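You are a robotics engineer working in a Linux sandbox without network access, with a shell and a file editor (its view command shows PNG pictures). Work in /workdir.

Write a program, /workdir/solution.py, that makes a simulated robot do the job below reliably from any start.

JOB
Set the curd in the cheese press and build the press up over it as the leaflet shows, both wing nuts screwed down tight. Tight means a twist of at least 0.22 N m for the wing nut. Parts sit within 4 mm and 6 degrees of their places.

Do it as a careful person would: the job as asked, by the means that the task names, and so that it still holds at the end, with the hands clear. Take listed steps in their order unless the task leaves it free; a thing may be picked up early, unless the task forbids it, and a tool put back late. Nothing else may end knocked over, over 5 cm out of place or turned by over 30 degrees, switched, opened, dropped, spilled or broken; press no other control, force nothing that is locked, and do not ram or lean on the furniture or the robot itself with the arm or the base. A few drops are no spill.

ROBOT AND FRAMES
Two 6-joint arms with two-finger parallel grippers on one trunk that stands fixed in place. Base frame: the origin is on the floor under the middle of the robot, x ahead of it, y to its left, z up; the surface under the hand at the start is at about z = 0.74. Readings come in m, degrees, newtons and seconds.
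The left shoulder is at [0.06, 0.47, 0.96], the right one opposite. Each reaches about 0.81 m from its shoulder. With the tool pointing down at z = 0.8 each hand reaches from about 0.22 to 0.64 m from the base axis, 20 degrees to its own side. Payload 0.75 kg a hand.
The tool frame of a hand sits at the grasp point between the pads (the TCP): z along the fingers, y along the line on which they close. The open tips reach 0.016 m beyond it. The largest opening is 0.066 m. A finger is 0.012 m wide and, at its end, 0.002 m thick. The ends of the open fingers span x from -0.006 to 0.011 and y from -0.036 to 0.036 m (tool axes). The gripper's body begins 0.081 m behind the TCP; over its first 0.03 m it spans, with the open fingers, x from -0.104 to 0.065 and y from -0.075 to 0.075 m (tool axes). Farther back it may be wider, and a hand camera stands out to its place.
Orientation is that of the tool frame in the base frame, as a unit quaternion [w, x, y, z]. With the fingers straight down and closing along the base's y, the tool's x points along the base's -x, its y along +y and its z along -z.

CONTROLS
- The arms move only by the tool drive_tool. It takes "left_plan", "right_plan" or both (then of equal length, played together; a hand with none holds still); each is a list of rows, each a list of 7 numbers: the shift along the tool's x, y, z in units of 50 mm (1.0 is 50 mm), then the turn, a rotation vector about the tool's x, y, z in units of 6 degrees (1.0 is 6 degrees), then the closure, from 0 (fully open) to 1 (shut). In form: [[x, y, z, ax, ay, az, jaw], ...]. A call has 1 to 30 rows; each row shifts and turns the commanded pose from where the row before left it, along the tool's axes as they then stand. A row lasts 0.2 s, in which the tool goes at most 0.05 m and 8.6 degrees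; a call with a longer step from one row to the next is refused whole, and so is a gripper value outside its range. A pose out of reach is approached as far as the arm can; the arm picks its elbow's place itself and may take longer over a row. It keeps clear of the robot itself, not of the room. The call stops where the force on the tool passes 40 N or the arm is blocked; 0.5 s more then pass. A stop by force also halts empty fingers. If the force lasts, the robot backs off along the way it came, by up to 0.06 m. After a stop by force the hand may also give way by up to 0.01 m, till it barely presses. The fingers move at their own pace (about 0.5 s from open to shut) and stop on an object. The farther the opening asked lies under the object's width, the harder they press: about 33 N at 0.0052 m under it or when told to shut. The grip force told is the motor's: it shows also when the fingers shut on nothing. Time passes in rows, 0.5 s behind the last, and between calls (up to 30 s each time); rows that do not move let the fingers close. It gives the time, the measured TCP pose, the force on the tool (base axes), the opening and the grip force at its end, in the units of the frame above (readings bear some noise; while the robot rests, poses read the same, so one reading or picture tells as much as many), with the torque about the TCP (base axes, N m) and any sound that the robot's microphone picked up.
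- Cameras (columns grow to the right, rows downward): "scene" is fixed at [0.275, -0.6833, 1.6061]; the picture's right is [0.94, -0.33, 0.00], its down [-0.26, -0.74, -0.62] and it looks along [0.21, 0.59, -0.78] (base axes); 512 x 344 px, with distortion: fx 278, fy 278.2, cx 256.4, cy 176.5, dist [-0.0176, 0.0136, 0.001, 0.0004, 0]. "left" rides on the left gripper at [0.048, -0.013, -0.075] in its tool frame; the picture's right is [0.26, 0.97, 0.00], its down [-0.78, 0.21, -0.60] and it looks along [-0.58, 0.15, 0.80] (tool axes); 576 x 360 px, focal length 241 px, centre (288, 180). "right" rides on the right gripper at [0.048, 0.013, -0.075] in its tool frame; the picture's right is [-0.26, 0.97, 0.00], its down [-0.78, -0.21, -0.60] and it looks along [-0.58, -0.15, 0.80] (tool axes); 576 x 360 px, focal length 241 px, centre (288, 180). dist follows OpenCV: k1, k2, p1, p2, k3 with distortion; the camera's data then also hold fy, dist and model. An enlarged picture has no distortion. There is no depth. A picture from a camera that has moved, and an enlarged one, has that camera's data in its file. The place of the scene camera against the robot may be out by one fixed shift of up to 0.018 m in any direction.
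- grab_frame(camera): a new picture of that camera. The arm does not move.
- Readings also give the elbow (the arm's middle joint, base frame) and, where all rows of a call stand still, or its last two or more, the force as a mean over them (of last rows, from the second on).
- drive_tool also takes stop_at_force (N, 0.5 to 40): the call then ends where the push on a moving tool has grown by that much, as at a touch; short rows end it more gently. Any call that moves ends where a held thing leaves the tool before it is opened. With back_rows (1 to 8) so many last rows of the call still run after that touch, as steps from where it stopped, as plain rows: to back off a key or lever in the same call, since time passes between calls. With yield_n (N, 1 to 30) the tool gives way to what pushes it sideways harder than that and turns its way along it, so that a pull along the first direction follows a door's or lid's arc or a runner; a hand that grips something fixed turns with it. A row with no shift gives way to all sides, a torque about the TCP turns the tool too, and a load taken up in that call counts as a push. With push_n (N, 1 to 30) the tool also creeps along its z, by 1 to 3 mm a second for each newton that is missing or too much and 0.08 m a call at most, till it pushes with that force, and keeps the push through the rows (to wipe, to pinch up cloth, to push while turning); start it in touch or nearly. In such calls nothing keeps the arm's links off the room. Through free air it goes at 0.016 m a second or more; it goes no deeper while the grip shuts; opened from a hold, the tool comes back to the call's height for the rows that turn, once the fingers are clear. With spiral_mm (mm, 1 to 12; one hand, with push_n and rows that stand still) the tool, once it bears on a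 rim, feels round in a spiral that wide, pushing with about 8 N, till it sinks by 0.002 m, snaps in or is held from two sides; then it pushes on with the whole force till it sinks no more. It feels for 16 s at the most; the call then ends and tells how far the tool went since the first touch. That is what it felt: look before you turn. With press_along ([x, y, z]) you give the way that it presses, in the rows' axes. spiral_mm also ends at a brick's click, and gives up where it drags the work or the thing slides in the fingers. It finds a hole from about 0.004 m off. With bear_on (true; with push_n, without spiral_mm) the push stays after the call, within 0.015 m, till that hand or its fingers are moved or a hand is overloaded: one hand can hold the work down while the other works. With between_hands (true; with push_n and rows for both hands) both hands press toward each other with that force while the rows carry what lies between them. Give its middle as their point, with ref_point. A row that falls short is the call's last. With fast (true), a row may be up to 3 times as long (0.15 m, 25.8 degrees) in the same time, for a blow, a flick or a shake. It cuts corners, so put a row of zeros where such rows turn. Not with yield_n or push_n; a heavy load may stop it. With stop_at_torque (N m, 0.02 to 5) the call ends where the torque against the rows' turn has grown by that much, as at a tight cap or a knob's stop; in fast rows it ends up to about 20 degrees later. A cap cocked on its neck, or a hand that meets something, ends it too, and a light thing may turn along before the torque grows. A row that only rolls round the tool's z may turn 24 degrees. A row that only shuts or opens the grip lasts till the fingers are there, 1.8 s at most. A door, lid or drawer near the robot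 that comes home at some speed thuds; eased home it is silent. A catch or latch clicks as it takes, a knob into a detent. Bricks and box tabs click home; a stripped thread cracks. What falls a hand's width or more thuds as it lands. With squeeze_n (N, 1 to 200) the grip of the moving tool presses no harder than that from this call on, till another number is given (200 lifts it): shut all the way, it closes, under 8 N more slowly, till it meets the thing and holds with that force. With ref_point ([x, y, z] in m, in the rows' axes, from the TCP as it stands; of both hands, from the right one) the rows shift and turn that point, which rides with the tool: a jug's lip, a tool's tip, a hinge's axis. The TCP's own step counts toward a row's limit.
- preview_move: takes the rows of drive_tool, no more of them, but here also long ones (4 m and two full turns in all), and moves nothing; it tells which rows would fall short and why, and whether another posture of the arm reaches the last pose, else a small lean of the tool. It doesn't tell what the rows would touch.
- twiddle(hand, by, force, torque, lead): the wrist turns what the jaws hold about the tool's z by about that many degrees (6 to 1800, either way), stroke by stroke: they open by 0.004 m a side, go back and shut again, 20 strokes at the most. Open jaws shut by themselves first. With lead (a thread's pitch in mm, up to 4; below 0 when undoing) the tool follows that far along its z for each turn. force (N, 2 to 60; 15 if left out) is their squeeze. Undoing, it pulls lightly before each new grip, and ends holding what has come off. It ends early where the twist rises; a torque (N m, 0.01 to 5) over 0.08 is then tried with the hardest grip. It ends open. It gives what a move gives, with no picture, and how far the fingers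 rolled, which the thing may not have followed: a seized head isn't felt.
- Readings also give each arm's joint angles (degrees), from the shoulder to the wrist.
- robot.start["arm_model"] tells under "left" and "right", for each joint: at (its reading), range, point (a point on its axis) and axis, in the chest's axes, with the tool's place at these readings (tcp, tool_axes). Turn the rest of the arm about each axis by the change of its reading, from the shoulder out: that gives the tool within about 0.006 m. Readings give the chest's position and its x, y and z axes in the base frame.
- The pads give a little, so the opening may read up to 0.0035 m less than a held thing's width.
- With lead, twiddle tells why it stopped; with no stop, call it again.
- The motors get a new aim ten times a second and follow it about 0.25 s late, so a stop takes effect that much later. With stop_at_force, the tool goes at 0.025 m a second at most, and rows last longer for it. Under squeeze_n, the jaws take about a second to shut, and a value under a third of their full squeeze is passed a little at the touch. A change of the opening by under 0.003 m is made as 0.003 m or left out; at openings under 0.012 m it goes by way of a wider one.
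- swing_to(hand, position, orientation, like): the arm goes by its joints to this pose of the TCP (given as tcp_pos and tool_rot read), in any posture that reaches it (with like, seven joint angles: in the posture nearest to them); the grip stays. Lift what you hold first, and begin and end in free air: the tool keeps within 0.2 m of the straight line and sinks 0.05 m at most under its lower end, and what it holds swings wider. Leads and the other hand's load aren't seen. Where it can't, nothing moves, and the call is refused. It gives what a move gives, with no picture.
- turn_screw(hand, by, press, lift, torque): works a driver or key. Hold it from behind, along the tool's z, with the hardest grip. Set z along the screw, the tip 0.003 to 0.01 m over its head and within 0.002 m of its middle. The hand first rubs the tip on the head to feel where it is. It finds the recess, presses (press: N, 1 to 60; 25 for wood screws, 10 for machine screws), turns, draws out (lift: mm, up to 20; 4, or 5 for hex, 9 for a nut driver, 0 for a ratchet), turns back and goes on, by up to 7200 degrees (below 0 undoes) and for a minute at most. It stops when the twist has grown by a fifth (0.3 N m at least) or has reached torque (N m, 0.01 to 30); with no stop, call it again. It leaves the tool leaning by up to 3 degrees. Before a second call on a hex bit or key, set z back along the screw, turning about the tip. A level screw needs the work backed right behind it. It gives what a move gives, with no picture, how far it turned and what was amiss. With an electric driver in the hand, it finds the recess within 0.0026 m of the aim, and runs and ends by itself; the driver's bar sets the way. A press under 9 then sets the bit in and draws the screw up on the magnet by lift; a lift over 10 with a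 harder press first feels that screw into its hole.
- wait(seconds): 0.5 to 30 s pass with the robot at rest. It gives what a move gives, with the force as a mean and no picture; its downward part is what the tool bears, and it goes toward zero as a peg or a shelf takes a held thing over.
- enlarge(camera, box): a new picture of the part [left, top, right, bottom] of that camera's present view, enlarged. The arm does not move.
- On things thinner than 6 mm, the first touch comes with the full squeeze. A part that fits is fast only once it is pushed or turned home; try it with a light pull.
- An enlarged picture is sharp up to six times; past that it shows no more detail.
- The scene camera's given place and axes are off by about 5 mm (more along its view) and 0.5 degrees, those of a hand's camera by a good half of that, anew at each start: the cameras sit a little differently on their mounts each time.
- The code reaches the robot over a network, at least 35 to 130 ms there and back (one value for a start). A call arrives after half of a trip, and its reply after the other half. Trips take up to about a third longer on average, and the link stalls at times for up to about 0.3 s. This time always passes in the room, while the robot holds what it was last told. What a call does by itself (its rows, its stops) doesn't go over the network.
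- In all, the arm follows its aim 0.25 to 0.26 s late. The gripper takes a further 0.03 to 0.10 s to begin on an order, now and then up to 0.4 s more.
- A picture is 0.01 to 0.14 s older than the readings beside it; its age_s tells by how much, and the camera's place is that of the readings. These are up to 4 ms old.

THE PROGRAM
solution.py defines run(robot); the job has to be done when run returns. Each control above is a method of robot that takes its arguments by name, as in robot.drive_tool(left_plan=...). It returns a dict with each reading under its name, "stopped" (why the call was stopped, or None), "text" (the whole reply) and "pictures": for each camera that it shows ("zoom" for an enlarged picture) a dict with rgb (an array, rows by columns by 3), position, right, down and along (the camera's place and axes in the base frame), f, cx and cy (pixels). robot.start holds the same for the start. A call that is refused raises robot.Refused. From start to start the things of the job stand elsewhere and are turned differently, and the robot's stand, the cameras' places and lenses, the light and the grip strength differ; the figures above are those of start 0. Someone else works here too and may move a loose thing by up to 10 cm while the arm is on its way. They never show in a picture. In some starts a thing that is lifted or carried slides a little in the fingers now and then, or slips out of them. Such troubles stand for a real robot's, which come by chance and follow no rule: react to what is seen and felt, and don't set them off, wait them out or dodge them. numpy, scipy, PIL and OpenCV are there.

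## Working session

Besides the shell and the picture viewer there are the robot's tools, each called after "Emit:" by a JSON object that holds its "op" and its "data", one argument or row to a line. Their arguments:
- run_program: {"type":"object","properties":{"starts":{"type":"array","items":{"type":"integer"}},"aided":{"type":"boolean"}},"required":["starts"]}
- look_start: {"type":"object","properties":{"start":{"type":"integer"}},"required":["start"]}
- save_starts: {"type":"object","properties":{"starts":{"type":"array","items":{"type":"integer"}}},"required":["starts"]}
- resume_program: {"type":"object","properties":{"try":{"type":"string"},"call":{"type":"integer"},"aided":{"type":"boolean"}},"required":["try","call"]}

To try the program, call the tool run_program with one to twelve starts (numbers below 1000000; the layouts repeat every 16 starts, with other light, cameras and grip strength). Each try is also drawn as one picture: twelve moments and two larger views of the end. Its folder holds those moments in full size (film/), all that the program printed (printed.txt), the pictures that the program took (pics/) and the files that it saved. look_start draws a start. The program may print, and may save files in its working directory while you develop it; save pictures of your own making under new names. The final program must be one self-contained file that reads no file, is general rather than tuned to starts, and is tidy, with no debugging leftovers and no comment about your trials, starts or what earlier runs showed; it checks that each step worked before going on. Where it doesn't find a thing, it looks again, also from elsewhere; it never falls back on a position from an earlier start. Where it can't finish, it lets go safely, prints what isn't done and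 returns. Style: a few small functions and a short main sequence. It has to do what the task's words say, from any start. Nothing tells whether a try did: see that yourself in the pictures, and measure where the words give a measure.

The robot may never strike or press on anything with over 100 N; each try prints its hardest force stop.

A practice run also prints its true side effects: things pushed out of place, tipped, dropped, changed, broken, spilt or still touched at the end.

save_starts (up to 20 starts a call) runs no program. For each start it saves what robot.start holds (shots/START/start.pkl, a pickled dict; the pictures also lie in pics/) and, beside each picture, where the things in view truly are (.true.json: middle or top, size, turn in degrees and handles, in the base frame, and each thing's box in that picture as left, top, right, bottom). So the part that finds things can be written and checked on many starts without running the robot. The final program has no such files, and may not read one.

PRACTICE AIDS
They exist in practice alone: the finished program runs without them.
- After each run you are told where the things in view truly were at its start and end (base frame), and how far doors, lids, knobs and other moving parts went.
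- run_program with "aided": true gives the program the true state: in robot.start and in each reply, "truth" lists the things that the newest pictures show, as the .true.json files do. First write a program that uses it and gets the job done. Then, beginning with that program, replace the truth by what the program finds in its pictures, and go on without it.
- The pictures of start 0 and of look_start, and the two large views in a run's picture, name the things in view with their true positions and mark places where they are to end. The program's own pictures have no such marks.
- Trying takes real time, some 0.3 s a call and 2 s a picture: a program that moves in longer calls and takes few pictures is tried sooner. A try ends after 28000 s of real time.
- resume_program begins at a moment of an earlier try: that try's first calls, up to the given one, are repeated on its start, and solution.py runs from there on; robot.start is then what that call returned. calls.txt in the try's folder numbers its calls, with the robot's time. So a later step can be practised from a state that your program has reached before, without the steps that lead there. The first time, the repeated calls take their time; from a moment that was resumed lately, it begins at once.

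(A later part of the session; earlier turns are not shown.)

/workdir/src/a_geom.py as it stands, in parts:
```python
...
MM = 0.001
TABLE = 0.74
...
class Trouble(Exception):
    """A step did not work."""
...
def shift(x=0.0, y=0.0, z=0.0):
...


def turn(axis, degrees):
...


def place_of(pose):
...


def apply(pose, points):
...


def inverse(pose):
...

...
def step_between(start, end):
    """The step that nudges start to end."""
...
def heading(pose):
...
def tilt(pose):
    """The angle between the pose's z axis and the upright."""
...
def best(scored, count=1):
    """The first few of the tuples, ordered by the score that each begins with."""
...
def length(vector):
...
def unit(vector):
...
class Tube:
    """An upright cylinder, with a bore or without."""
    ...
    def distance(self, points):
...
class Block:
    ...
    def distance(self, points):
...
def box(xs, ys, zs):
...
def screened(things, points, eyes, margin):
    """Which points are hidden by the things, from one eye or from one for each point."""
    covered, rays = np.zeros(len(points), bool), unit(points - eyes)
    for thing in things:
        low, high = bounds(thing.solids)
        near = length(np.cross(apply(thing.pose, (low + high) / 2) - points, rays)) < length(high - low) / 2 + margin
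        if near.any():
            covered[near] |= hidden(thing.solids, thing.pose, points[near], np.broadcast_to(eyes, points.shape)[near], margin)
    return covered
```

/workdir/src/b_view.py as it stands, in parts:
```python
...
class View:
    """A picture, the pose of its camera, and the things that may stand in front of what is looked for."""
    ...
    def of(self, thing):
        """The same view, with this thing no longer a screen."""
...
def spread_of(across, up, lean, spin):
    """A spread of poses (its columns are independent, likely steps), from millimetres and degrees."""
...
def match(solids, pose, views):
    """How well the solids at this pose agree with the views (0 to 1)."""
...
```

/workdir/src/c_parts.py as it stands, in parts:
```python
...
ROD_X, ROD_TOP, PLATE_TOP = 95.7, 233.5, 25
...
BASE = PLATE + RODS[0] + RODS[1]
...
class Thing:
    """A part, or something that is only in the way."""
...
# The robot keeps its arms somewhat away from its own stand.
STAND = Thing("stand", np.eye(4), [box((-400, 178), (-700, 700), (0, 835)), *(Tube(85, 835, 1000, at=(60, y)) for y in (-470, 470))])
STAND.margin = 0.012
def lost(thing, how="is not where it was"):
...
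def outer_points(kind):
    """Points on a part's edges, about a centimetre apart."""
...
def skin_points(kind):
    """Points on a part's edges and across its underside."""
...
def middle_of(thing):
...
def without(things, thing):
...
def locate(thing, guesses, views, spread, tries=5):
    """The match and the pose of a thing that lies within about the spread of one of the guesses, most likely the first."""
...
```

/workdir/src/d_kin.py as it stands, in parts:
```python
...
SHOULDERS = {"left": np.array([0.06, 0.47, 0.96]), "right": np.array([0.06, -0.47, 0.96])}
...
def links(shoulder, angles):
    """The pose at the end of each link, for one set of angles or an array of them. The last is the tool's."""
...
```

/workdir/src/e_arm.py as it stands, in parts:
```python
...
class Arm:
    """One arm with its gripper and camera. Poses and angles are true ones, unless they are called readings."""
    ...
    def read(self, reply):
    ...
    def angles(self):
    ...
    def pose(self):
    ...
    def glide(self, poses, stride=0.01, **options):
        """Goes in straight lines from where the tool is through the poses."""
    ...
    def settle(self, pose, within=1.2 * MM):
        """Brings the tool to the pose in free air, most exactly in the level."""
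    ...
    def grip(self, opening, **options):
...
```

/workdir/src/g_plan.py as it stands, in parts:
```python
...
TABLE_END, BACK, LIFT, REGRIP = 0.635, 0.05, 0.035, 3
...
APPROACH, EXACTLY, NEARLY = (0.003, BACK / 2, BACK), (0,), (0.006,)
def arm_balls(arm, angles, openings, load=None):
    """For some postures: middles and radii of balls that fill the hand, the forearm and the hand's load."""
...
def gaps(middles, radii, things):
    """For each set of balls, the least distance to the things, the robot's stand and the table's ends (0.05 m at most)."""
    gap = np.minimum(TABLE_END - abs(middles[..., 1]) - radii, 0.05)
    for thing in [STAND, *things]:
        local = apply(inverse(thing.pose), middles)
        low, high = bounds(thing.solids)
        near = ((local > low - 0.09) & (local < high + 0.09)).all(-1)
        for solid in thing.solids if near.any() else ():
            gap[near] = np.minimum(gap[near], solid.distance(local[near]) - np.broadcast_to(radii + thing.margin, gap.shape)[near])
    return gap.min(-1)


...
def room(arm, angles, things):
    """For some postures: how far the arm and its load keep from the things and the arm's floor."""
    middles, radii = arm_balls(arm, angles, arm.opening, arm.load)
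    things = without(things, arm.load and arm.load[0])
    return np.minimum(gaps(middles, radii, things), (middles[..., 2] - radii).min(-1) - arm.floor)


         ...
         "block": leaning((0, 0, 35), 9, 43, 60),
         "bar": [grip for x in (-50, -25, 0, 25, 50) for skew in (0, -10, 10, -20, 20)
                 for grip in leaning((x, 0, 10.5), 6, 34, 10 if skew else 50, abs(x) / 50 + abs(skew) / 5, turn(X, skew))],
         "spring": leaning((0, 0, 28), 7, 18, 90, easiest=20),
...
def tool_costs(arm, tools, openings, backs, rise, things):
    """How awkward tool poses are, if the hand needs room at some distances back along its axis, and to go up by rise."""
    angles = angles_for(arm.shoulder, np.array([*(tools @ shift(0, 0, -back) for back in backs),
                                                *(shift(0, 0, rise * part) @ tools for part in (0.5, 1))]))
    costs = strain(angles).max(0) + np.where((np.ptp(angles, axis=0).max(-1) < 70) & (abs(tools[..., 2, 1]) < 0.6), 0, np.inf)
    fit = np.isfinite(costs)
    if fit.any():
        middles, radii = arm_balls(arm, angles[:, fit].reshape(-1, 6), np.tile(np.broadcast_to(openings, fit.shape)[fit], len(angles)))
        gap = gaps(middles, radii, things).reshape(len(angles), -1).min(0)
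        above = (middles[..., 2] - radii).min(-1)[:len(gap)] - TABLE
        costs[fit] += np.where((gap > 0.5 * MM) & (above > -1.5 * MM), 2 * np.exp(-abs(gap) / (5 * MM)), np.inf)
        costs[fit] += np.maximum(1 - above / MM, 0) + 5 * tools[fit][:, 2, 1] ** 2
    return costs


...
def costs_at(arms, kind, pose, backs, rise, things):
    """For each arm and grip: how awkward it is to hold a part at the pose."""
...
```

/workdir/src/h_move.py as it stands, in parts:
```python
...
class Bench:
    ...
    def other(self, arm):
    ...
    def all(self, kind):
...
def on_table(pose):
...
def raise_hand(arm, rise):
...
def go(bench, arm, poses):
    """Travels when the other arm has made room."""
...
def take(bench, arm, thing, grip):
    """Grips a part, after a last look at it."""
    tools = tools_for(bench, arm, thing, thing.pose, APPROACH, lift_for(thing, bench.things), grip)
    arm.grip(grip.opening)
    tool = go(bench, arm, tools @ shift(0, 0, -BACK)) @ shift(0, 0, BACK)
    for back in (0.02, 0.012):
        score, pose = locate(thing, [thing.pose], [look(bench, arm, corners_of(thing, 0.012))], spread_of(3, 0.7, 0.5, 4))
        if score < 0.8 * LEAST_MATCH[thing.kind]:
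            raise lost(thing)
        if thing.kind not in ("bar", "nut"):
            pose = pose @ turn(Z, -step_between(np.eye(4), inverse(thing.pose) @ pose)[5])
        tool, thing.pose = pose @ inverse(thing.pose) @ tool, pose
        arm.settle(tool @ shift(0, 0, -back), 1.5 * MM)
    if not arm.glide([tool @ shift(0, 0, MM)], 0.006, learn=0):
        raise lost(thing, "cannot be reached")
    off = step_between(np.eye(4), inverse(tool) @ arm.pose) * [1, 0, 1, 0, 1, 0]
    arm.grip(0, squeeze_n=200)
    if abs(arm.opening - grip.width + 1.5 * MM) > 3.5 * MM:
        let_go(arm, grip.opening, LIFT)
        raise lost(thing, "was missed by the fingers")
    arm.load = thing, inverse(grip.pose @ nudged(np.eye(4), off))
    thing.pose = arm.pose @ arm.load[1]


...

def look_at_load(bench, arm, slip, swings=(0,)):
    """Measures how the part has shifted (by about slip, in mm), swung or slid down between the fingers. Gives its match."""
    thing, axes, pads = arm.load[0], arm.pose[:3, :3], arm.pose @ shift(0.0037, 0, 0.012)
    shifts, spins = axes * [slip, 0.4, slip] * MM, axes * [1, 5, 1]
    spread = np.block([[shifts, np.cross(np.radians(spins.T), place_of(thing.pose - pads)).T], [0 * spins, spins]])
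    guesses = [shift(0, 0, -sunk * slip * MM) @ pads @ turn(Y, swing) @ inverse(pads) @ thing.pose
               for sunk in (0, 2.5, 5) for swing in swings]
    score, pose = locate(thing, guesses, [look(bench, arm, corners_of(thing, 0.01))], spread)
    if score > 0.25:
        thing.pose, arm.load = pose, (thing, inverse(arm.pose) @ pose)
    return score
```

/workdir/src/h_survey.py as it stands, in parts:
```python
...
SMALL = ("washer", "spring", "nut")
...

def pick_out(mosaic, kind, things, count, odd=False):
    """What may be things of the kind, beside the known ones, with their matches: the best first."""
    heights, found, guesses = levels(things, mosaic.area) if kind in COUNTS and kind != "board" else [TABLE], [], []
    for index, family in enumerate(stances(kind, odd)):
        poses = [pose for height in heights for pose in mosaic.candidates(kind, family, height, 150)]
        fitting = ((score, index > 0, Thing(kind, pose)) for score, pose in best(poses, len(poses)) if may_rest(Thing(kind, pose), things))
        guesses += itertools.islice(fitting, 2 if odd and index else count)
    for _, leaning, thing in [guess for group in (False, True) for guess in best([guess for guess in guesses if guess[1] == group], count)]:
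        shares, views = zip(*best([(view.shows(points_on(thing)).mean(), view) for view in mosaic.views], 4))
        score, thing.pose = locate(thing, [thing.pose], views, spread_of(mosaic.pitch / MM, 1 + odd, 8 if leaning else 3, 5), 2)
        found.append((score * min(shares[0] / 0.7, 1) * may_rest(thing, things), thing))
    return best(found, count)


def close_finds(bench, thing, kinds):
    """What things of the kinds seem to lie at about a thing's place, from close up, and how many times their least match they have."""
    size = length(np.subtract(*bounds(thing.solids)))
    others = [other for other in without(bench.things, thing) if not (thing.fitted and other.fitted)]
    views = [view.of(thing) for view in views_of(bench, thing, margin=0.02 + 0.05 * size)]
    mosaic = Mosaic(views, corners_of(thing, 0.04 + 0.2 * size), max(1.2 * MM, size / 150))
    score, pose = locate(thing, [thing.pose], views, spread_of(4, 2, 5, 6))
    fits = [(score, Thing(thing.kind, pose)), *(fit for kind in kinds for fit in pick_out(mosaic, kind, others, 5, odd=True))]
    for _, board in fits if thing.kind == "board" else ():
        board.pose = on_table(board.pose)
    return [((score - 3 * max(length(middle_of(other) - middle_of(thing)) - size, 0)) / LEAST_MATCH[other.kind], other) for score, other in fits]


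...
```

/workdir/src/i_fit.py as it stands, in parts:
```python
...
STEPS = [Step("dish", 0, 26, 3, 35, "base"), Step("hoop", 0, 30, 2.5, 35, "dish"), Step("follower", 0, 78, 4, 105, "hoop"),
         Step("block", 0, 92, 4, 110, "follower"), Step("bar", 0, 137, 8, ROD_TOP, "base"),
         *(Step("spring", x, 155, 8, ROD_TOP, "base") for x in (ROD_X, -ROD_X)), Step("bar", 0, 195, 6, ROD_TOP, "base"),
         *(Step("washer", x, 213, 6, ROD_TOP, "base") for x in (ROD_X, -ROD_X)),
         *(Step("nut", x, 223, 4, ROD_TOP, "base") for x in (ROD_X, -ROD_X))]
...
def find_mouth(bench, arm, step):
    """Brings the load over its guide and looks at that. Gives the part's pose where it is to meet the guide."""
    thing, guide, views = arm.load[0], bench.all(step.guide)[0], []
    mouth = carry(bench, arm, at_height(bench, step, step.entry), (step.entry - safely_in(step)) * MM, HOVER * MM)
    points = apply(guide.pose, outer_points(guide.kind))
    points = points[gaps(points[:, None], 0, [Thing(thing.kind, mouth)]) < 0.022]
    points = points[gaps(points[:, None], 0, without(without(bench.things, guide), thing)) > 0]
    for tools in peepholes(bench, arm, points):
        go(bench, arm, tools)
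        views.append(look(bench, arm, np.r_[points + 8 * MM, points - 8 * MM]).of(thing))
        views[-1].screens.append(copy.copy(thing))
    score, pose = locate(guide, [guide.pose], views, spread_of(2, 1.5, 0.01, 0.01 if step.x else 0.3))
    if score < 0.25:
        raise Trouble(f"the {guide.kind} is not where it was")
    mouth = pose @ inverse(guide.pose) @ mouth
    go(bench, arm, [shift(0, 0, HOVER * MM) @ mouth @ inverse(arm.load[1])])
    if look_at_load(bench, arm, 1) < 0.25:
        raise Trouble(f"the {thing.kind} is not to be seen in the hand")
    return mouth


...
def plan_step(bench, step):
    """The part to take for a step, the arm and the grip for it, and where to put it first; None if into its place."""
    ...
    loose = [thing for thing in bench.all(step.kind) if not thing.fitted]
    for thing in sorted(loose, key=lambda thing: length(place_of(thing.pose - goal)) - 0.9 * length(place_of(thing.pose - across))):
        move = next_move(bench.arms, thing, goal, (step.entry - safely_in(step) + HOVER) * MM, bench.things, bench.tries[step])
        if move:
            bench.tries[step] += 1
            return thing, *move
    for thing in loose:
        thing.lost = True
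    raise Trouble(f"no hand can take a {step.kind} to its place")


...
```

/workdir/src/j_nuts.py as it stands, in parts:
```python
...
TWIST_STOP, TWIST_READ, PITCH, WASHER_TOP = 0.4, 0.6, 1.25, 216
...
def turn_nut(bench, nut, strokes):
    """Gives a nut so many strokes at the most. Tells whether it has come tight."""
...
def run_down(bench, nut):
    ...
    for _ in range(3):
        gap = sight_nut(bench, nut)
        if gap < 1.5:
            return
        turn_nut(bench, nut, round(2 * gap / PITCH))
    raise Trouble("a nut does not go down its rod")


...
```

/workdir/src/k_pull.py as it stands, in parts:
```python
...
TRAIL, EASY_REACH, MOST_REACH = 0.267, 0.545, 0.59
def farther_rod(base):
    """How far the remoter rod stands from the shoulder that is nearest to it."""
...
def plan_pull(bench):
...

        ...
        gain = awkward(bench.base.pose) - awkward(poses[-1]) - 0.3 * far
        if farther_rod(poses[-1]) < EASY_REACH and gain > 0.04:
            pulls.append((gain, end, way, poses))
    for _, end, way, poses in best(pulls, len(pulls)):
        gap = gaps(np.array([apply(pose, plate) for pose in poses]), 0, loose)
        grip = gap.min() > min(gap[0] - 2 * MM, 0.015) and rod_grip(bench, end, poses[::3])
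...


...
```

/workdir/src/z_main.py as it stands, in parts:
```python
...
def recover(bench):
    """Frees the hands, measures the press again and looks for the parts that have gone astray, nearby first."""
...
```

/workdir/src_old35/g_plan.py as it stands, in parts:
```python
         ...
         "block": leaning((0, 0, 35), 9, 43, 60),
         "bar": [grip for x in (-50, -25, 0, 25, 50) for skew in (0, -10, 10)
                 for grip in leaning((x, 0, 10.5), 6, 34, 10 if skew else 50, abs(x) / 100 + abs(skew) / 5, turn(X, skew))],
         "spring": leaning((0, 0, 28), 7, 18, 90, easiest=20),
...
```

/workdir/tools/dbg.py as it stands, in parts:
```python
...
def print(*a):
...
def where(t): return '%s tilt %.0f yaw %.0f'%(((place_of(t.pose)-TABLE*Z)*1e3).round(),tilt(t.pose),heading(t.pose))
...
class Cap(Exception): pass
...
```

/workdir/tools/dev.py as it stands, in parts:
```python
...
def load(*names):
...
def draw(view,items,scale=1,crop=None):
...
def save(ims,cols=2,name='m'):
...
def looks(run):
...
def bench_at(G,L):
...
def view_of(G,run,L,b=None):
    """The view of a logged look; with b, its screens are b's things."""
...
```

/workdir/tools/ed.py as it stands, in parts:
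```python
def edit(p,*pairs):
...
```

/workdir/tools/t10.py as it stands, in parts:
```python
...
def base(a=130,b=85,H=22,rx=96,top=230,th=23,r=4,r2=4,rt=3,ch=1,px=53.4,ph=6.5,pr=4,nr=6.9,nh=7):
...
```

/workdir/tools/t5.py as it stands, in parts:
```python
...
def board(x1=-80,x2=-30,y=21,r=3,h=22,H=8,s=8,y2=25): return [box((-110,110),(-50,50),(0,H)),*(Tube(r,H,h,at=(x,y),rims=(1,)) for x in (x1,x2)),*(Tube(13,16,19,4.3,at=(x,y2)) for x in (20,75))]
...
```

View /workdir/pics/m.png

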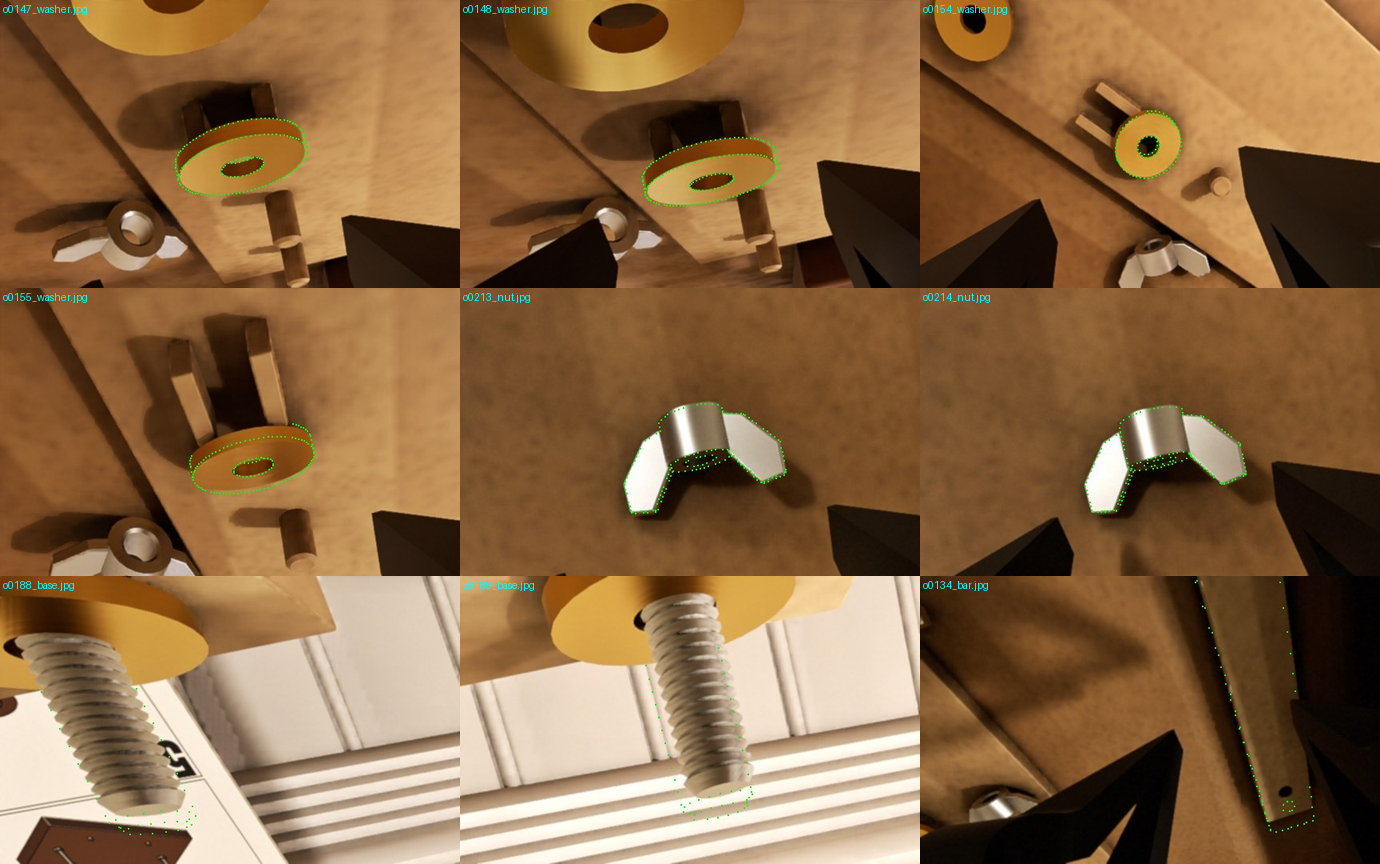

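```bash
cd /workdir; python3 - <<'E'
import re,glob
for f in sorted(glob.glob('runs/03[58]_*/log.txt')):
    L=open(f).read().splitlines(); out=[]; kind=None
    for i,l in enumerate(L):
        if l.startswith('PLAN'): kind=l.split()[1]
        if l.startswith('  mouth') and kind in('bar','spring','washer','nut'):
            m=re.match(r'  o\d+ (\w+) match (\S+) step \[(.*?)\]',L[i-2]); n=0
            for k in L[i:]:
                if k.startswith('PLAN'): break
                n+=k.startswith('  sink')
            s=[float(v) for v in m[3].split()]
            out.append('%s %s(%.1f,%.1f,%.1f)/%d'%(kind[0],m[2][1:],*s[:3],n))
    print(f[5:16],*out)
E
```

```text
035_start32 b .39(-0.1,0.3,-0.4)/10 s .48(-0.2,-1.8,0.3)/14 s .53(-1.6,2.0,1.1)/28 b .46(-0.2,-0.5,-0.8)/7 w .44(-2.2,-1.6,0.7)/2 w .57(-0.6,1.5,1.1)/2 n .50(-4.5,-1.9,1.1)/2 n .32(-0.5,-0.1,0.8)/3
035_start34 b .58(0.0,-0.5,0.1)/8
035_start40 b .50(-0.7,-0.7,0.6)/9 s .54(-0.7,-0.2,0.5)/13 s .57(0.4,0.4,0.8)/8 b .46(0.9,-0.3,-0.5)/8 w .36(-1.5,-2.4,-1.1)/1 w .47(-0.9,0.0,1.1)/2 n .26(-3.4,-1.8,-1.7)/2 n .41(0.1,-1.1,-1.7)/1
035_start41 b .57(0.6,-0.5,0.6)/14 s .54(-0.3,-0.3,0.9)/8 s .54(-0.8,1.6,0.6)/10
035_start44 b .64(0.1,0.2,-0.1)/26 s .59(-0.8,-1.4,1.0)/10 s .47(1.0,0.4,0.1)/8 b .53(-0.9,-0.5,-0.4)/5 w .41(-1.2,-2.3,-1.7)/1 w .48(0.1,1.8,-0.4)/2 n .35(-1.1,-1.6,0.3)/3
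035_start45 b .52(0.2,0.2,-1.2)/17 s .48(0.7,0.3,1.2)/9 s .50(-0.1,0.3,1.0)/9 b .51(-0.1,-0.7,-0.1)/6 w .48(0.2,-1.1,-0.2)/2 w .49(-0.7,-0.1,0.8)/2 n .51(1.0,-1.3,0.2)/1 n .52(-0.5,0.3,0.0)/2
038_start33 b .55(0.1,-1.1,-0.8)/12 s .55(0.0,-1.1,-0.2)/9 s .57(1.0,0.9,0.8)/8
038_start35 b .61(-0.7,-0.0,-0.6)/9 s .53(-0.6,-0.1,0.2)/11 s .41(0.5,0.4,-0.8)/7 b .58(-0.7,-0.7,-0.9)/8 w .40(-2.0,-1.4,-1.9)/2 w .44(-0.7,0.1,0.7)/3 n .42(-3.1,-0.9,-1.8)/1 n .50(0.6,1.2,-0.1)/5
038_start36 b .54(0.4,-0.4,0.4)/11 s .60(-0.0,0.8,-0.1)/7 s .51(-0.1,-1.8,-0.1)/8 b .41(0.6,-0.3,0.5)/5 w .45(1.2,-4.2,-1.0)/2 w .42(2.0,-1.4,-1.5)/2 n .38(3.2,-2.3,-1.7)/2 n .42(0.8,-2.4,-0.2)/2
038_start39 b .52(0.4,0.8,-0.1)/17 s .54(-0.8,-0.3,0.6)/10 s .34(0.1,1.5,-0.4)/13 b .54(0.5,-0.6,-0.2)/16 w .46(-1.0,0.8,-0.5)/2 w .50(0.5,-0.1,0.5)/2 n .36(-1.6,-1.5,-2.5)/2 n .42(-0.3,-1.0,0.3)/2
038_start50 b .49(-0.1,-0.4,0.9)/13 s .56(-1.1,-1.8,0.5)/14 s .40(-1.0,0.3,0.1)/11 b .41(-0.2,-1.2,-0.2)/8 w .43(-2.1,-2.3,0.9)/2 w .50(-0.5,0.6,0.7)/2 n .32(-3.3,-2.0,-0.3)/3 n .35(0.1,-1.5,0.9)/1
038_start57 b .52(-0.5,-0.2,0.3)/10 s .45(-0.3,-0.9,0.1)/10 s .50(-0.9,0.6,0.1)/9
```

```bash
cd /workdir/tools; cat > h11.py <<'E'
# rod fits for nuts: as now / wider / with the washer
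from dev import *
load(); ims=[]
for run in sys.argv[1:]:
    LL=[L for L in looks(run) if L['by'][-1]=='find_mouth']
    for A,B in zip(LL[::2],LL[1::2]):
        b=bench_at(globals(),B); arm=[a for a in b.arms if a.side==B['side']][0]; t=arm.load[0]
        if t.kind not in('nut','washer'): continue
        views=[]
        for L in(A,B):
            o=bench_at(globals(),L); oa=[a for a in o.arms if a.side==L['side']][0]
            v=view_of(globals(),run,L,b).of(t); v.screens.append(oa.load[0]); views.append(v)
        x=ROD_X*np.sign(apply(inverse(b.base.pose),place_of(t.pose))[0]); out=[]
        def show(r): out.append('%.2f %s'%(r[0],(step_between(b.base.pose,r[1])[:3]*1e3).round(1)))
        show(locate(b.base,[b.base.pose],views,spread_of(2,1.5,.01,.01)))
        show(r:=locate(b.base,[b.base.pose],views,spread_of(3,2,.01,.01),8))
        def small(v):
            k=min(1,4.5*length(v.eye-apply(b.base.pose,[x*MM,0,.225]))/v.focal/MM); im=cv2.resize(v.colours,None,fx=k,fy=k,interpolation=cv2.INTER_AREA)
            return View(dict(rgb=im,f=v.focal*k,cx=(v.centre[0]+.5)*k,cy=(v.centre[1]+.5)*k),v.camera,v.screens),k
        show(r2:=locate(b.base,[b.base.pose],[small(v)[0] for v in views],spread_of(3,2,.01,.01),8)); out.append('k%.2f'%small(views[1])[1])
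        print(run,t.kind,*out,sep=' | ',flush=True)
        if t.kind=='nut': ims.append(cv2.resize(draw(views[1].of(b.base),[(BASE,r[1]),(BASE,r2[1])]),None,fx=.66,fy=.66))
save(ims,4)
E
OMP_NUM_THREADS=1 python3 h11.py 038_start50 038_start39 038_start36 038_start35 035_start40 035_start32
```

```text
038_start50 | washer | 0.43 [-2.1 -2.3  0.8] | 0.42 [-2.1 -2.3  0.9] | 0.47 [-2.1 -2.2  1. ] | k0.58
038_start50 | washer | 0.50 [-0.5  0.5  0.7] | 0.50 [-0.5  0.5  0.7] | 0.51 [-0.4  0.6  0.5] | k0.46
038_start50 | nut | 0.25 [-2.2 -1.9  1.1] | 0.26 [-2.2 -2.  -0.9] | 0.35 [-2.1 -2.   0.2] | k0.47
038_start50 | nut | 0.32 [-3.3 -2.  -0.3] | 0.32 [-3.3 -2.  -0.3] | 0.38 [-3.2 -2.  -0.3] | k0.53
038_start50 | nut | 0.39 [-0.  -1.4  0.9] | 0.40 [-0.1 -1.4  0.8] | 0.40 [ 0.4 -1.1  0.3] | k0.37
038_start39 | washer | 0.46 [-1.   0.8 -0.5] | 0.46 [-1.   0.8 -0.5] | 0.43 [-0.7  0.3 -0.2] | k0.35
038_start39 | washer | 0.50 [ 0.5 -0.1  0.5] | 0.50 [ 0.5 -0.1  0.5] | 0.42 [ 0.5 -0.1  0.5] | k0.51
038_start39 | nut | 0.40 [-1.6 -1.5 -3.8] | 0.40 [-1.7 -1.6 -3.8] | 0.21 [-1.  -0.9  0.2] | k0.51
038_start39 | nut | 0.42 [-0.3 -1.   0.3] | 0.42 [-0.3 -1.   0.3] | 0.43 [-0.2 -1.   0.2] | k0.57
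038_start36 | washer | 0.45 [ 1.2 -4.2 -1. ] | 0.45 [ 1.3 -4.2 -2.1] | 0.51 [ 1.2 -4.2  1.6] | k0.61
038_start36 | washer | 0.42 [ 2.  -1.4 -1.5] | 0.42 [ 2.  -1.3 -1.5] | 0.44 [ 2.  -1.4 -1.3] | k0.51
038_start36 | nut | 0.38 [ 2.9 -2.5 -2.8] | 0.38 [ 3.2 -2.3 -1.7] | 0.39 [ 3.1 -2.3  5.6] | k0.57
038_start36 | nut | 0.42 [ 0.8 -2.4 -0.2] | 0.42 [ 0.8 -2.4 -0.2] | 0.40 [ 0.7 -2.4 -0.2] | k0.58
038_start35 | washer | 0.40 [-2.  -1.4 -1.9] | 0.43 [-2.  -1.4 -0.2] | 0.44 [-2.  -1.4 -0.2] | k0.57
038_start35 | washer | 0.44 [-0.7  0.   0.7] | 0.44 [-0.7  0.   0.7] | 0.55 [-0.7  0.1  0.7] | k0.51
038_start35 | nut | 0.42 [-3.1 -0.9 -1.8] | 0.42 [-3.1 -0.9 -1.8] | 0.46 [-3.1 -0.8 -1. ] | k0.43
038_start35 | nut | 0.50 [ 0.6  1.2 -0.2] | 0.50 [ 0.6  1.2 -0.3] | 0.57 [ 0.6  1.2 -0.5] | k0.41
035_start40 | washer | 0.36 [-1.5 -2.4 -1.1] | 0.36 [-1.5 -2.4 -1.1] | 0.35 [-1.5 -2.5 -1.1] | k0.60
035_start40 | washer | 0.47 [-1.   0.   1.1] | 0.47 [-1.   0.   1.1] | 0.45 [-1.   0.   0.6] | k0.47
035_start40 | nut | 0.32 [-3.  -1.6 -1.9] | 0.31 [-3.7 -2.1 -4.1] | 0.33 [-3.8 -2.1 -1.5] | k0.51
035_start40 | nut | 0.24 [ 0.3 -1.2 -3.3] | 0.26 [ 0.3 -1.4 -2.8] | 0.33 [ 0.3 -1.2 -2.9] | k0.59
035_start40 | nut | 0.41 [ 0.  -1.1 -1.7] | 0.41 [ 0.  -1.1 -1.7] | 0.41 [-0.  -0.9  0.3] | k0.60
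035_start32 | washer | 0.44 [-2.2 -1.6  0.7] | 0.44 [-2.2 -1.6  0.7] | 0.42 [-2.2 -1.6 -0. ] | k0.62
035_start32 | washer | 0.57 [-0.6  1.5  1.1] | 0.58 [-0.7  1.5  1.2] | 0.62 [-0.7  1.5  1.3] | k0.47
035_start32 | nut | 0.50 [-4.5 -1.9  1.1] | 0.50 [-4.5 -2.   1.1] | 0.51 [-4.5 -1.9  1.1] | k0.64
035_start32 | nut | 0.32 [-0.5 -0.1  0.8] | 0.31 [-0.5 -0.1  0.8] | 0.32 [-0.5 -0.1  0.8] | k0.60
```

View /workdir/pics/m.png

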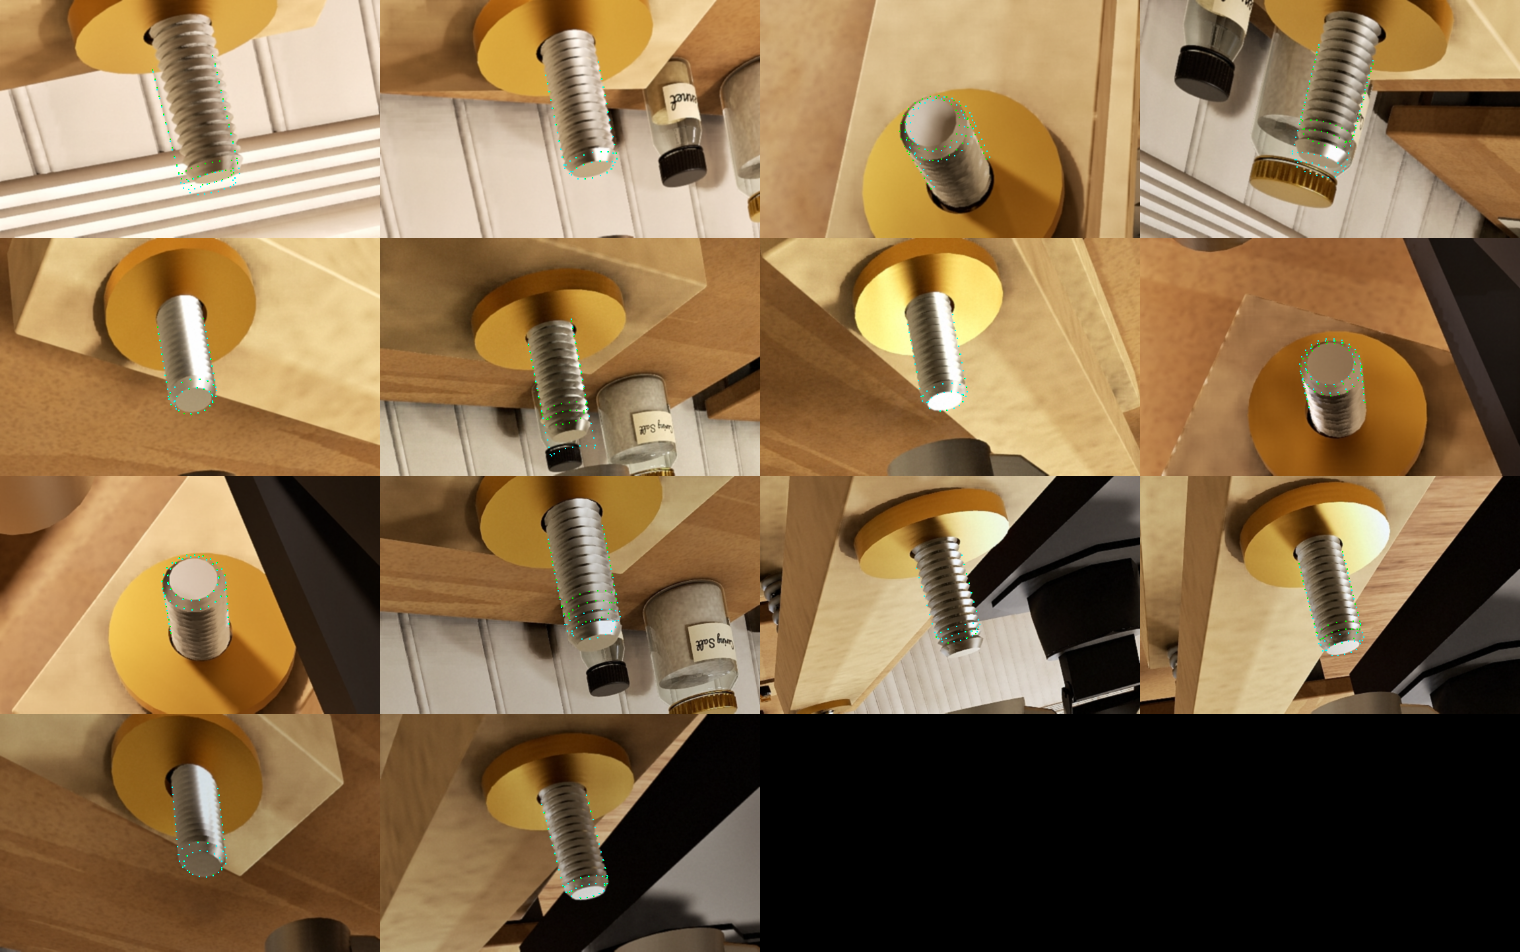

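```bash
cd /workdir/tools; cat > h11.py <<'E'
# rod fits for nuts: as now / with the washer
from dev import *
load(); ims=[]
for run in sys.argv[1:]:
    LL=[L for L in looks(run) if L['by'][-1]=='find_mouth']
    for A,B in zip(LL[::2],LL[1::2]):
        b=bench_at(globals(),B); arm=[a for a in b.arms if a.side==B['side']][0]; t=arm.load[0]
        if t.kind!='nut': continue
        views=[]
        for L in(A,B):
            o=bench_at(globals(),L); oa=[a for a in o.arms if a.side==L['side']][0]
            v=view_of(globals(),run,L,b).of(t); v.screens.append(oa.load[0]); views.append(v)
        x=ROD_X*np.sign(apply(inverse(b.base.pose),place_of(t.pose))[0]); out=[]
        def show(r): out.append('%.2f %s'%(r[0],(step_between(b.base.pose,r[1])[:3]*1e3).round(1)))
        show(locate(b.base,[b.base.pose],views,spread_of(2,1.5,.01,.01)))
        for v in views: v.screens=[s for s in v.screens if not s.fitted]
        T=Thing('base',b.base.pose,[Tube(13,213,216,at=(x,0)),Tube(3.8,216,232.5,at=(x,0),rims=(1,)),Tube(3.2,232.5,233.5,at=(x,0),rims=(1,))])
        show(r:=locate(T,[b.base.pose],views,spread_of(2.5,1.5,.01,.01)))
        print(run,t.kind,*out,sep=' | ',flush=True)
        ims.append(cv2.resize(draw(views[1],[(T.solids,r[1])]),None,fx=.66,fy=.66))
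save(ims,4)
E
OMP_NUM_THREADS=1 python3 h11.py 038_start50 038_start39 038_start36 038_start35 035_start40 035_start32
```

```text
038_start50 | nut | 0.27 [-2.2 -2.   0.3] | 0.36 [-3.7 -2.1 -0.2]
038_start50 | nut | 0.32 [-3.3 -2.  -0.5] | 0.38 [-2.9 -2.3 -0.3]
038_start50 | nut | 0.39 [-0.  -1.4  0.8] | 0.53 [ 0.  -1.8  1.1]
038_start39 | nut | 0.35 [-1.6 -1.5 -2.5] | 0.52 [-2.3 -1.8 -0.4]
038_start39 | nut | 0.42 [-0.3 -1.   0.3] | 0.43 [-0.6 -0.8  0.9]
038_start36 | nut | 0.38 [ 3.2 -2.3 -1.7] | 0.40 [ 2.5 -2.6  2.2]
038_start36 | nut | 0.42 [ 0.8 -2.4 -0.2] | 0.38 [ 0.3 -2.7  0.7]
038_start35 | nut | 0.42 [-3.1 -0.9 -1.8] | 0.47 [-3.  -0.6 -0.1]
038_start35 | nut | 0.50 [ 0.6  1.2 -0.2] | 0.53 [ 0.1  1.6 -0.2]
035_start40 | nut | 0.26 [-3.6 -2.   0. ] | 0.46 [-4.5 -2.7  0.8]
035_start40 | nut | 0.24 [ 0.3 -1.2 -3.3] | 0.49 [ 0.5 -1.5  0.5]
035_start40 | nut | 0.41 [ 0.  -1.1 -1.7] | 0.56 [ 0.2 -1.2  0.7]
035_start32 | nut | 0.50 [-4.5 -1.9  1.1] | 0.48 [-4.2 -2.5  1.9]
035_start32 | nut | 0.32 [-0.5 -0.1  0.8] | 0.40 [-0.4  0.2  1.1]
```

View /workdir/pics/m.png

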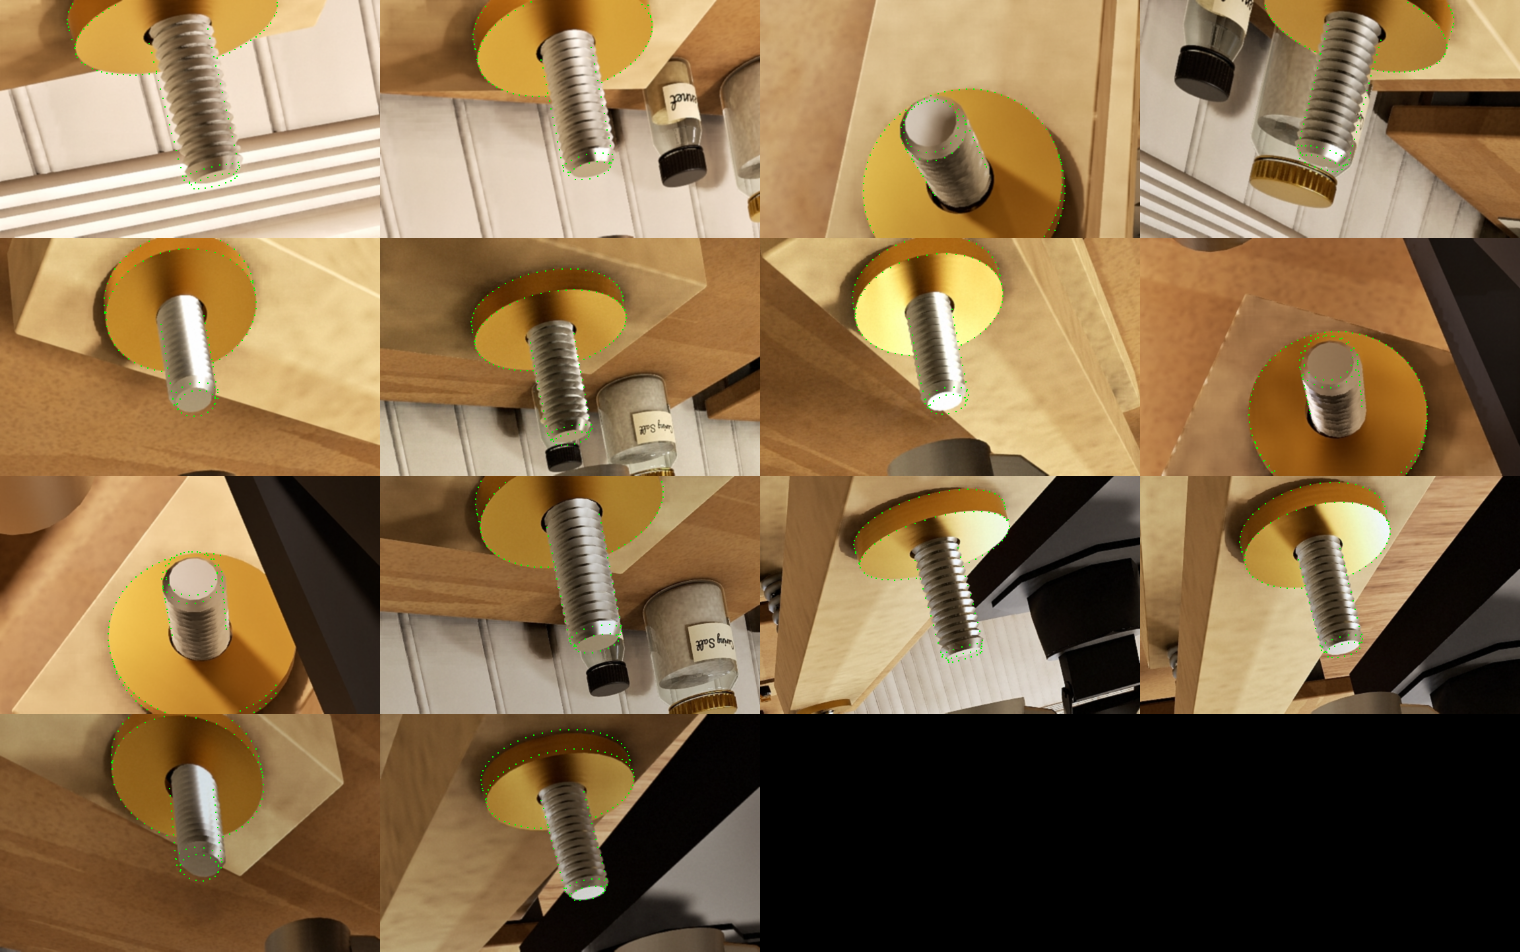

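```bash
cd /workdir/tools; cat > /tmp/g.py <<'E'
import sys; sys.path.insert(0,'/workdir/tools')
from dev import *
load()
L=[L for L in looks('038_start39') if L['call']==719][0]; b=bench_at(globals(),L); arm=b.arms[1]
print('force before',arm.force,'readings',arm.readings.round(1),'flaws',arm.flaws[:9].round(3))
q=np.array([11.7,22.1-11.23*0,142.4,105.2,25.1,-4.8]); 
for dq in (0,):
    P=links(SHOULDERS['right'],arm.readings); print([place_of(p).round(3) for p in P])
m,r=arm_balls(arm,arm.angles[None],0.049)
print('lowest',((m[0,:,2]-r-TABLE).min()*1e3).round(1))
for t in b.things+[STAND]: print(t.kind,(min((s.distance(apply(inverse(t.pose),m[0]))-r).min() for s in t.solids)*1e3).round(1),end='; ')
print(arm.pose.round(3))
E
python3 /tmp/g.py; sed -n '717,723p' ../runs/038_start39/calls.txt; ls ../runs/038_start39 | grep -v -E "^o0|^ck"; cd ..; cat tools/build.py; grep -h STOPPED runs/03[2-8]_*/log.txt | grep -v -E "held thing|torque grew" | cut -c1-220
```

```text
force before [ 0.2 -1.9 -3.2] readings [ 10.7  29.4 132.2  98.2  24.    2.3] flaws [-0.429  0.095  0.258 -0.506  2.641 -0.016  0.     0.     0.001]
[array([ 0.06, -0.47,  0.96]), array([ 0.208, -0.442,  1.226]), array([ 0.301, -0.424,  0.942]), array([ 0.301, -0.424,  0.942]), array([ 0.301, -0.424,  0.942]), array([ 0.353, -0.333,  0.772])]
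lowest 14.3
base 220.5; leaflet 255.0; board 86.8; dish 299.2; hoop 318.8; follower 328.2; bar 232.9; bar 232.1; block 349.8; washer 456.7; washer 281.4; spring 455.1; nut 132.0; spring 273.7; nut 12.8; stand 70.9; [[-0.145  0.958  0.249  0.35 ]
 [ 0.868  0.002  0.497 -0.327]
 [ 0.476  0.288 -0.831  0.776]
 [ 0.     0.     0.     1.   ]]
717 1426.3 s drive_tool
718 1427.3 s drive_tool
719 1427.4 s enlarge
720 1428.7 s drive_tool
721 1430.6 s drive_tool
722 1433.2 s drive_tool
723 1439.2 s drive_tool
calls.txt
film
film.png
log.txt
looks.pkl
pics
printed.txt
solution.py
import glob,sys,base64
args=[a for a in sys.argv[1:] if not a.endswith('.pkl')]; cks=[a for a in sys.argv[1:] if a.endswith('.pkl')]
src=''.join(open(f).read() for f in sorted(glob.glob('/workdir/src/*.py')))
for f in args: src+='\n\n'+open(f).read()
if args: src+='\nCHECKPOINT=%r\n'%(base64.b64encode(open(cks[0],'rb').read()) if cks else None)
open('/workdir/solution.py','w').write(src); compile(src,'solution.py','exec'); print(len(src.splitlines()),'lines')
  STOPPED call 386 stopped in row 3 (right hand): the force on the tool passed its limit  of 13 [0.47, -0.0903, 0.9511] [33.0, 37.7, 0.0, 59.1, 29.2, 77.7, -66.5]
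  STOPPED call 565 stopped in row 18 (right hand): the force on the tool passed its limit of 23 [0.4752, -0.5657, 0.7711] [-21.3, 54.5, 0.0, 67.8, 18.2, 93.2, -77.8]
  STOPPED call 963 stopped in row 4 (left hand): the force on the tool passed its limit a of 4 [0.3467, 0.0436, 0.7909] [52.8, 54.1, 0.0, 56.2, 8.5, 83.2, -58.9]
  STOPPED call 965 stopped in row 4 (left hand): the force on the tool passed its limit a of 4 [0.3465, 0.0433, 0.791] [52.7, 54.0, 0.0, 56.5, 8.9, 83.0, -58.9]
  STOPPED call 721 stopped in row 3 (right hand): the force on the tool passed its limit  of 3 [0.3548, -0.3253, 0.7582] [11.7, 22.1, 0.0, 142.4, 105.2, 25.1, -4.8]
  STOPPED call 749 stopped in row 3 (right hand): the force on the tool passed its limit  of 3 [0.3548, -0.3256, 0.7587] [13.1, 21.2, 0.0, 142.6, 106.7, 22.6, -5.2]
  STOPPED call 780 stopped in row 3 (right hand): the force on the tool passed its limit  of 3 [0.3553, -0.3267, 0.758] [11.2, 22.2, 0.0, 142.3, 104.2, 25.5, -4.1]
```

```bash
cd /workdir; cat > /tmp/e3.py <<'E'
import sys; sys.path.insert(0,'/workdir/tools')
from ed import *
edit('src/c_parts.py',('box((-400, 178), (-700, 700), (0, 835))','box((-400, 178), (-700, 700), (773, 835))'))
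edit('src/g_plan.py',
('''the least distance to the things, the robot's stand and the table's ends''','''the least distance to the things and the table's ends'''),
('    for thing in [STAND, *things]:\n','    for thing in things:\n'),
('    things = without(things, arm.load and arm.load[0])\n','    things = [STAND, *without(things, arm.load and arm.load[0])]\n'),
('gap = gaps(middles, radii, things).reshape','gap = gaps(middles, radii, [STAND, *things]).reshape'),
('for skew in (0, -10, 10, -20, 20)\n','for skew in (0, -10, 10)\n'))
edit('src/k_pull.py',('for pose in poses]), 0, loose)','for pose in poses]), 0, loose)'),
('        if farther_rod(poses[-1]) < EASY_REACH and gain > 0.04:','        if farther_rod(poses[-1]) < EASY_REACH and gain > 0.04 and apply(poses[-1], plate)[:, 0].min() > 0.21:'))
edit('src/h_move.py',
('''    if not arm.glide([tool @ shift(0, 0, MM)], 0.006, learn=0):
''','''    if not arm.glide([tool @ shift(0, 0, MM)], 0.003, learn=0) and length(place_of(tool - arm.pose)) > 6 * MM:
'''),
('''def look_at_load(''','''def shove(bench, thing):
    """Drags a part that no hand can grip to a freer place, with shut fingertips pressed on its top."""
    others, points, choices = without(bench.things, thing), apply(thing.pose, outer_points(thing.kind)), []
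    tips = np.array([turn(Z, spin) @ turn(Y, 180 + lean) @ shift(-3.7 * MM, 0, -18 * MM) for spin in range(0, 360, 15) for lean in range(-40, 41, 10)])
    for compass, far in itertools.product(range(0, 360, 30), (0.04, 0.07, 0.1)):
        way = apply(turn(Z, compass), far * X)
        gap = gaps(points + np.linspace(0, 1, 8)[:, None, None] * way, 0, others)
        there = costs_at(bench.arms, thing.kind, shift(*way) @ thing.pose, APPROACH, LIFT, others).min() + 10 * far
        tools = shift(*middle_of(thing)[:2] + 5 * MM * unit(way)[:2], points[:, 2].max()) @ tips
        for arm in bench.arms if gap.min() > min(gap[0], 0.01) - 2 * MM and np.isfinite(there) else ():
            costs = sum(tool_costs(arm, shift(*part * way) @ tools, 0, APPROACH, 0, others) for part in (0, 1))
            choices += [(-there - cost, arm, tool, way) for cost, tool in zip(costs, tools) if np.isfinite(cost)]
    if not choices:
        raise lost(thing, "lies where no hand can take it")
    _, arm, tool, way = best(choices)[0]
    arm.grip(0)
    go(bench, arm, [tool @ shift(0, 0, -BACK)])
    arm.settle(tool @ shift(0, 0, -0.012), 2 * MM)
    arm.glide([shift(*part * way - 0.01 * Z) @ tool for part in (0, 1.1)], 0.003, learn=0)
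    raise_hand(arm, BACK)
    thing.pose = shift(*way) @ thing.pose


def look_at_load('''))
edit('src/h_survey.py',
('''def pick_out(''','''def settled(thing, things):
    """The likeliest pose of a thing that was seen at about this one: level if it nearly is, and just touching what bears it."""
    if thing.kind == "board":
        return on_table(thing.pose)
    pose = shift(*place_of(thing.pose)) @ turn(Z, heading(thing.pose)) if thing.kind in SMALL and tilt(thing.pose) < 13 else thing.pose
    rises = np.arange(6, -6.1, -0.5) * MM
    points = apply(pose, skin_points(thing.kind)) + rises[:, None, None] * Z
    first_touch = np.argmax(np.minimum(gaps(points, 0, things), points[..., 2].min(1) - TABLE) < 0.25 * MM)
    return shift(0, 0, rises[first_touch]) @ pose if first_touch and thing.kind in SMALL else pose


def pick_out('''),
('''    for _, board in fits if thing.kind == "board" else ():
        board.pose = on_table(board.pose)
''','''    for _, other in fits:
        other.pose = settled(other, others)
'''))
edit('src/i_fit.py',
('spread_of(2, 1.5, 0.01, 0.01 if step.x else 0.3))\n    if score < 0.25:','spread_of(2.5, 1, 0.01, 0.01 if step.x else 0.3))\n    if score < 0.2:'),
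('''    for thing in sorted(loose, key=lambda thing: length(place_of(thing.pose - goal)) - 0.9 * length(place_of(thing.pose - across))):
''','''    for thing in sorted(loose, key=lambda thing: length(place_of(thing.pose - goal)) - 0.9 * length(place_of(thing.pose - across))):
'''),
('''    for thing in loose:
        thing.lost = True
    raise Trouble(f"no hand can take a {step.kind} to its place")
''','''    shove(bench, thing)
    raise lost(thing, "has been dragged")
'''))
edit('src/j_nuts.py',('''        if gap < 1.5:
            return
        turn_nut(bench, nut, round(2 * gap / PITCH))''','''        if gap < 2.5:
            return
        turn_nut(bench, nut, round(2 * (gap - 0.7) / PITCH))'''))
E
python3 /tmp/e3.py; cat > tools/x9.py <<'E'
_ts=take_stock
def take_stock(bench):
    _ts(bench)
    for a in bench.arms: a.read(bench.robot.start); a.aim=a.readings
    [t for t in bench.all('bar') if not t.fitted][0].lost=True; recover(bench)
@wrap
def _shove(f,bench,thing):
    print('SHOVE',where(thing),'call',CALLS[0]); g=Arm.glide
    def gl(s,*a,**k): r=g(s,*a,**k); print('  glide',r,s.force,place_of(s.pose)*1e3,s.pose[:3,2]); return r
    Arm.glide=gl
    try: f(bench,thing)
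    finally: Arm.glide=g
    print('  expect',where(thing)); bench.robot.grab_frame(camera='scene'); print([(t['centre'],t['yaw']) for t in bench.robot.truth if 'bar' in t['name']])
_fp=fit_part
def fit_part(bench,step):
    if STEPS.index(step)>7: raise Cap()
    _fp(bench,step)
E
python3 tools/build.py tools/dbg.py tools/x9.py runs/038_start57/ck0477_step7.pkl
```

```text
2107 lines
```

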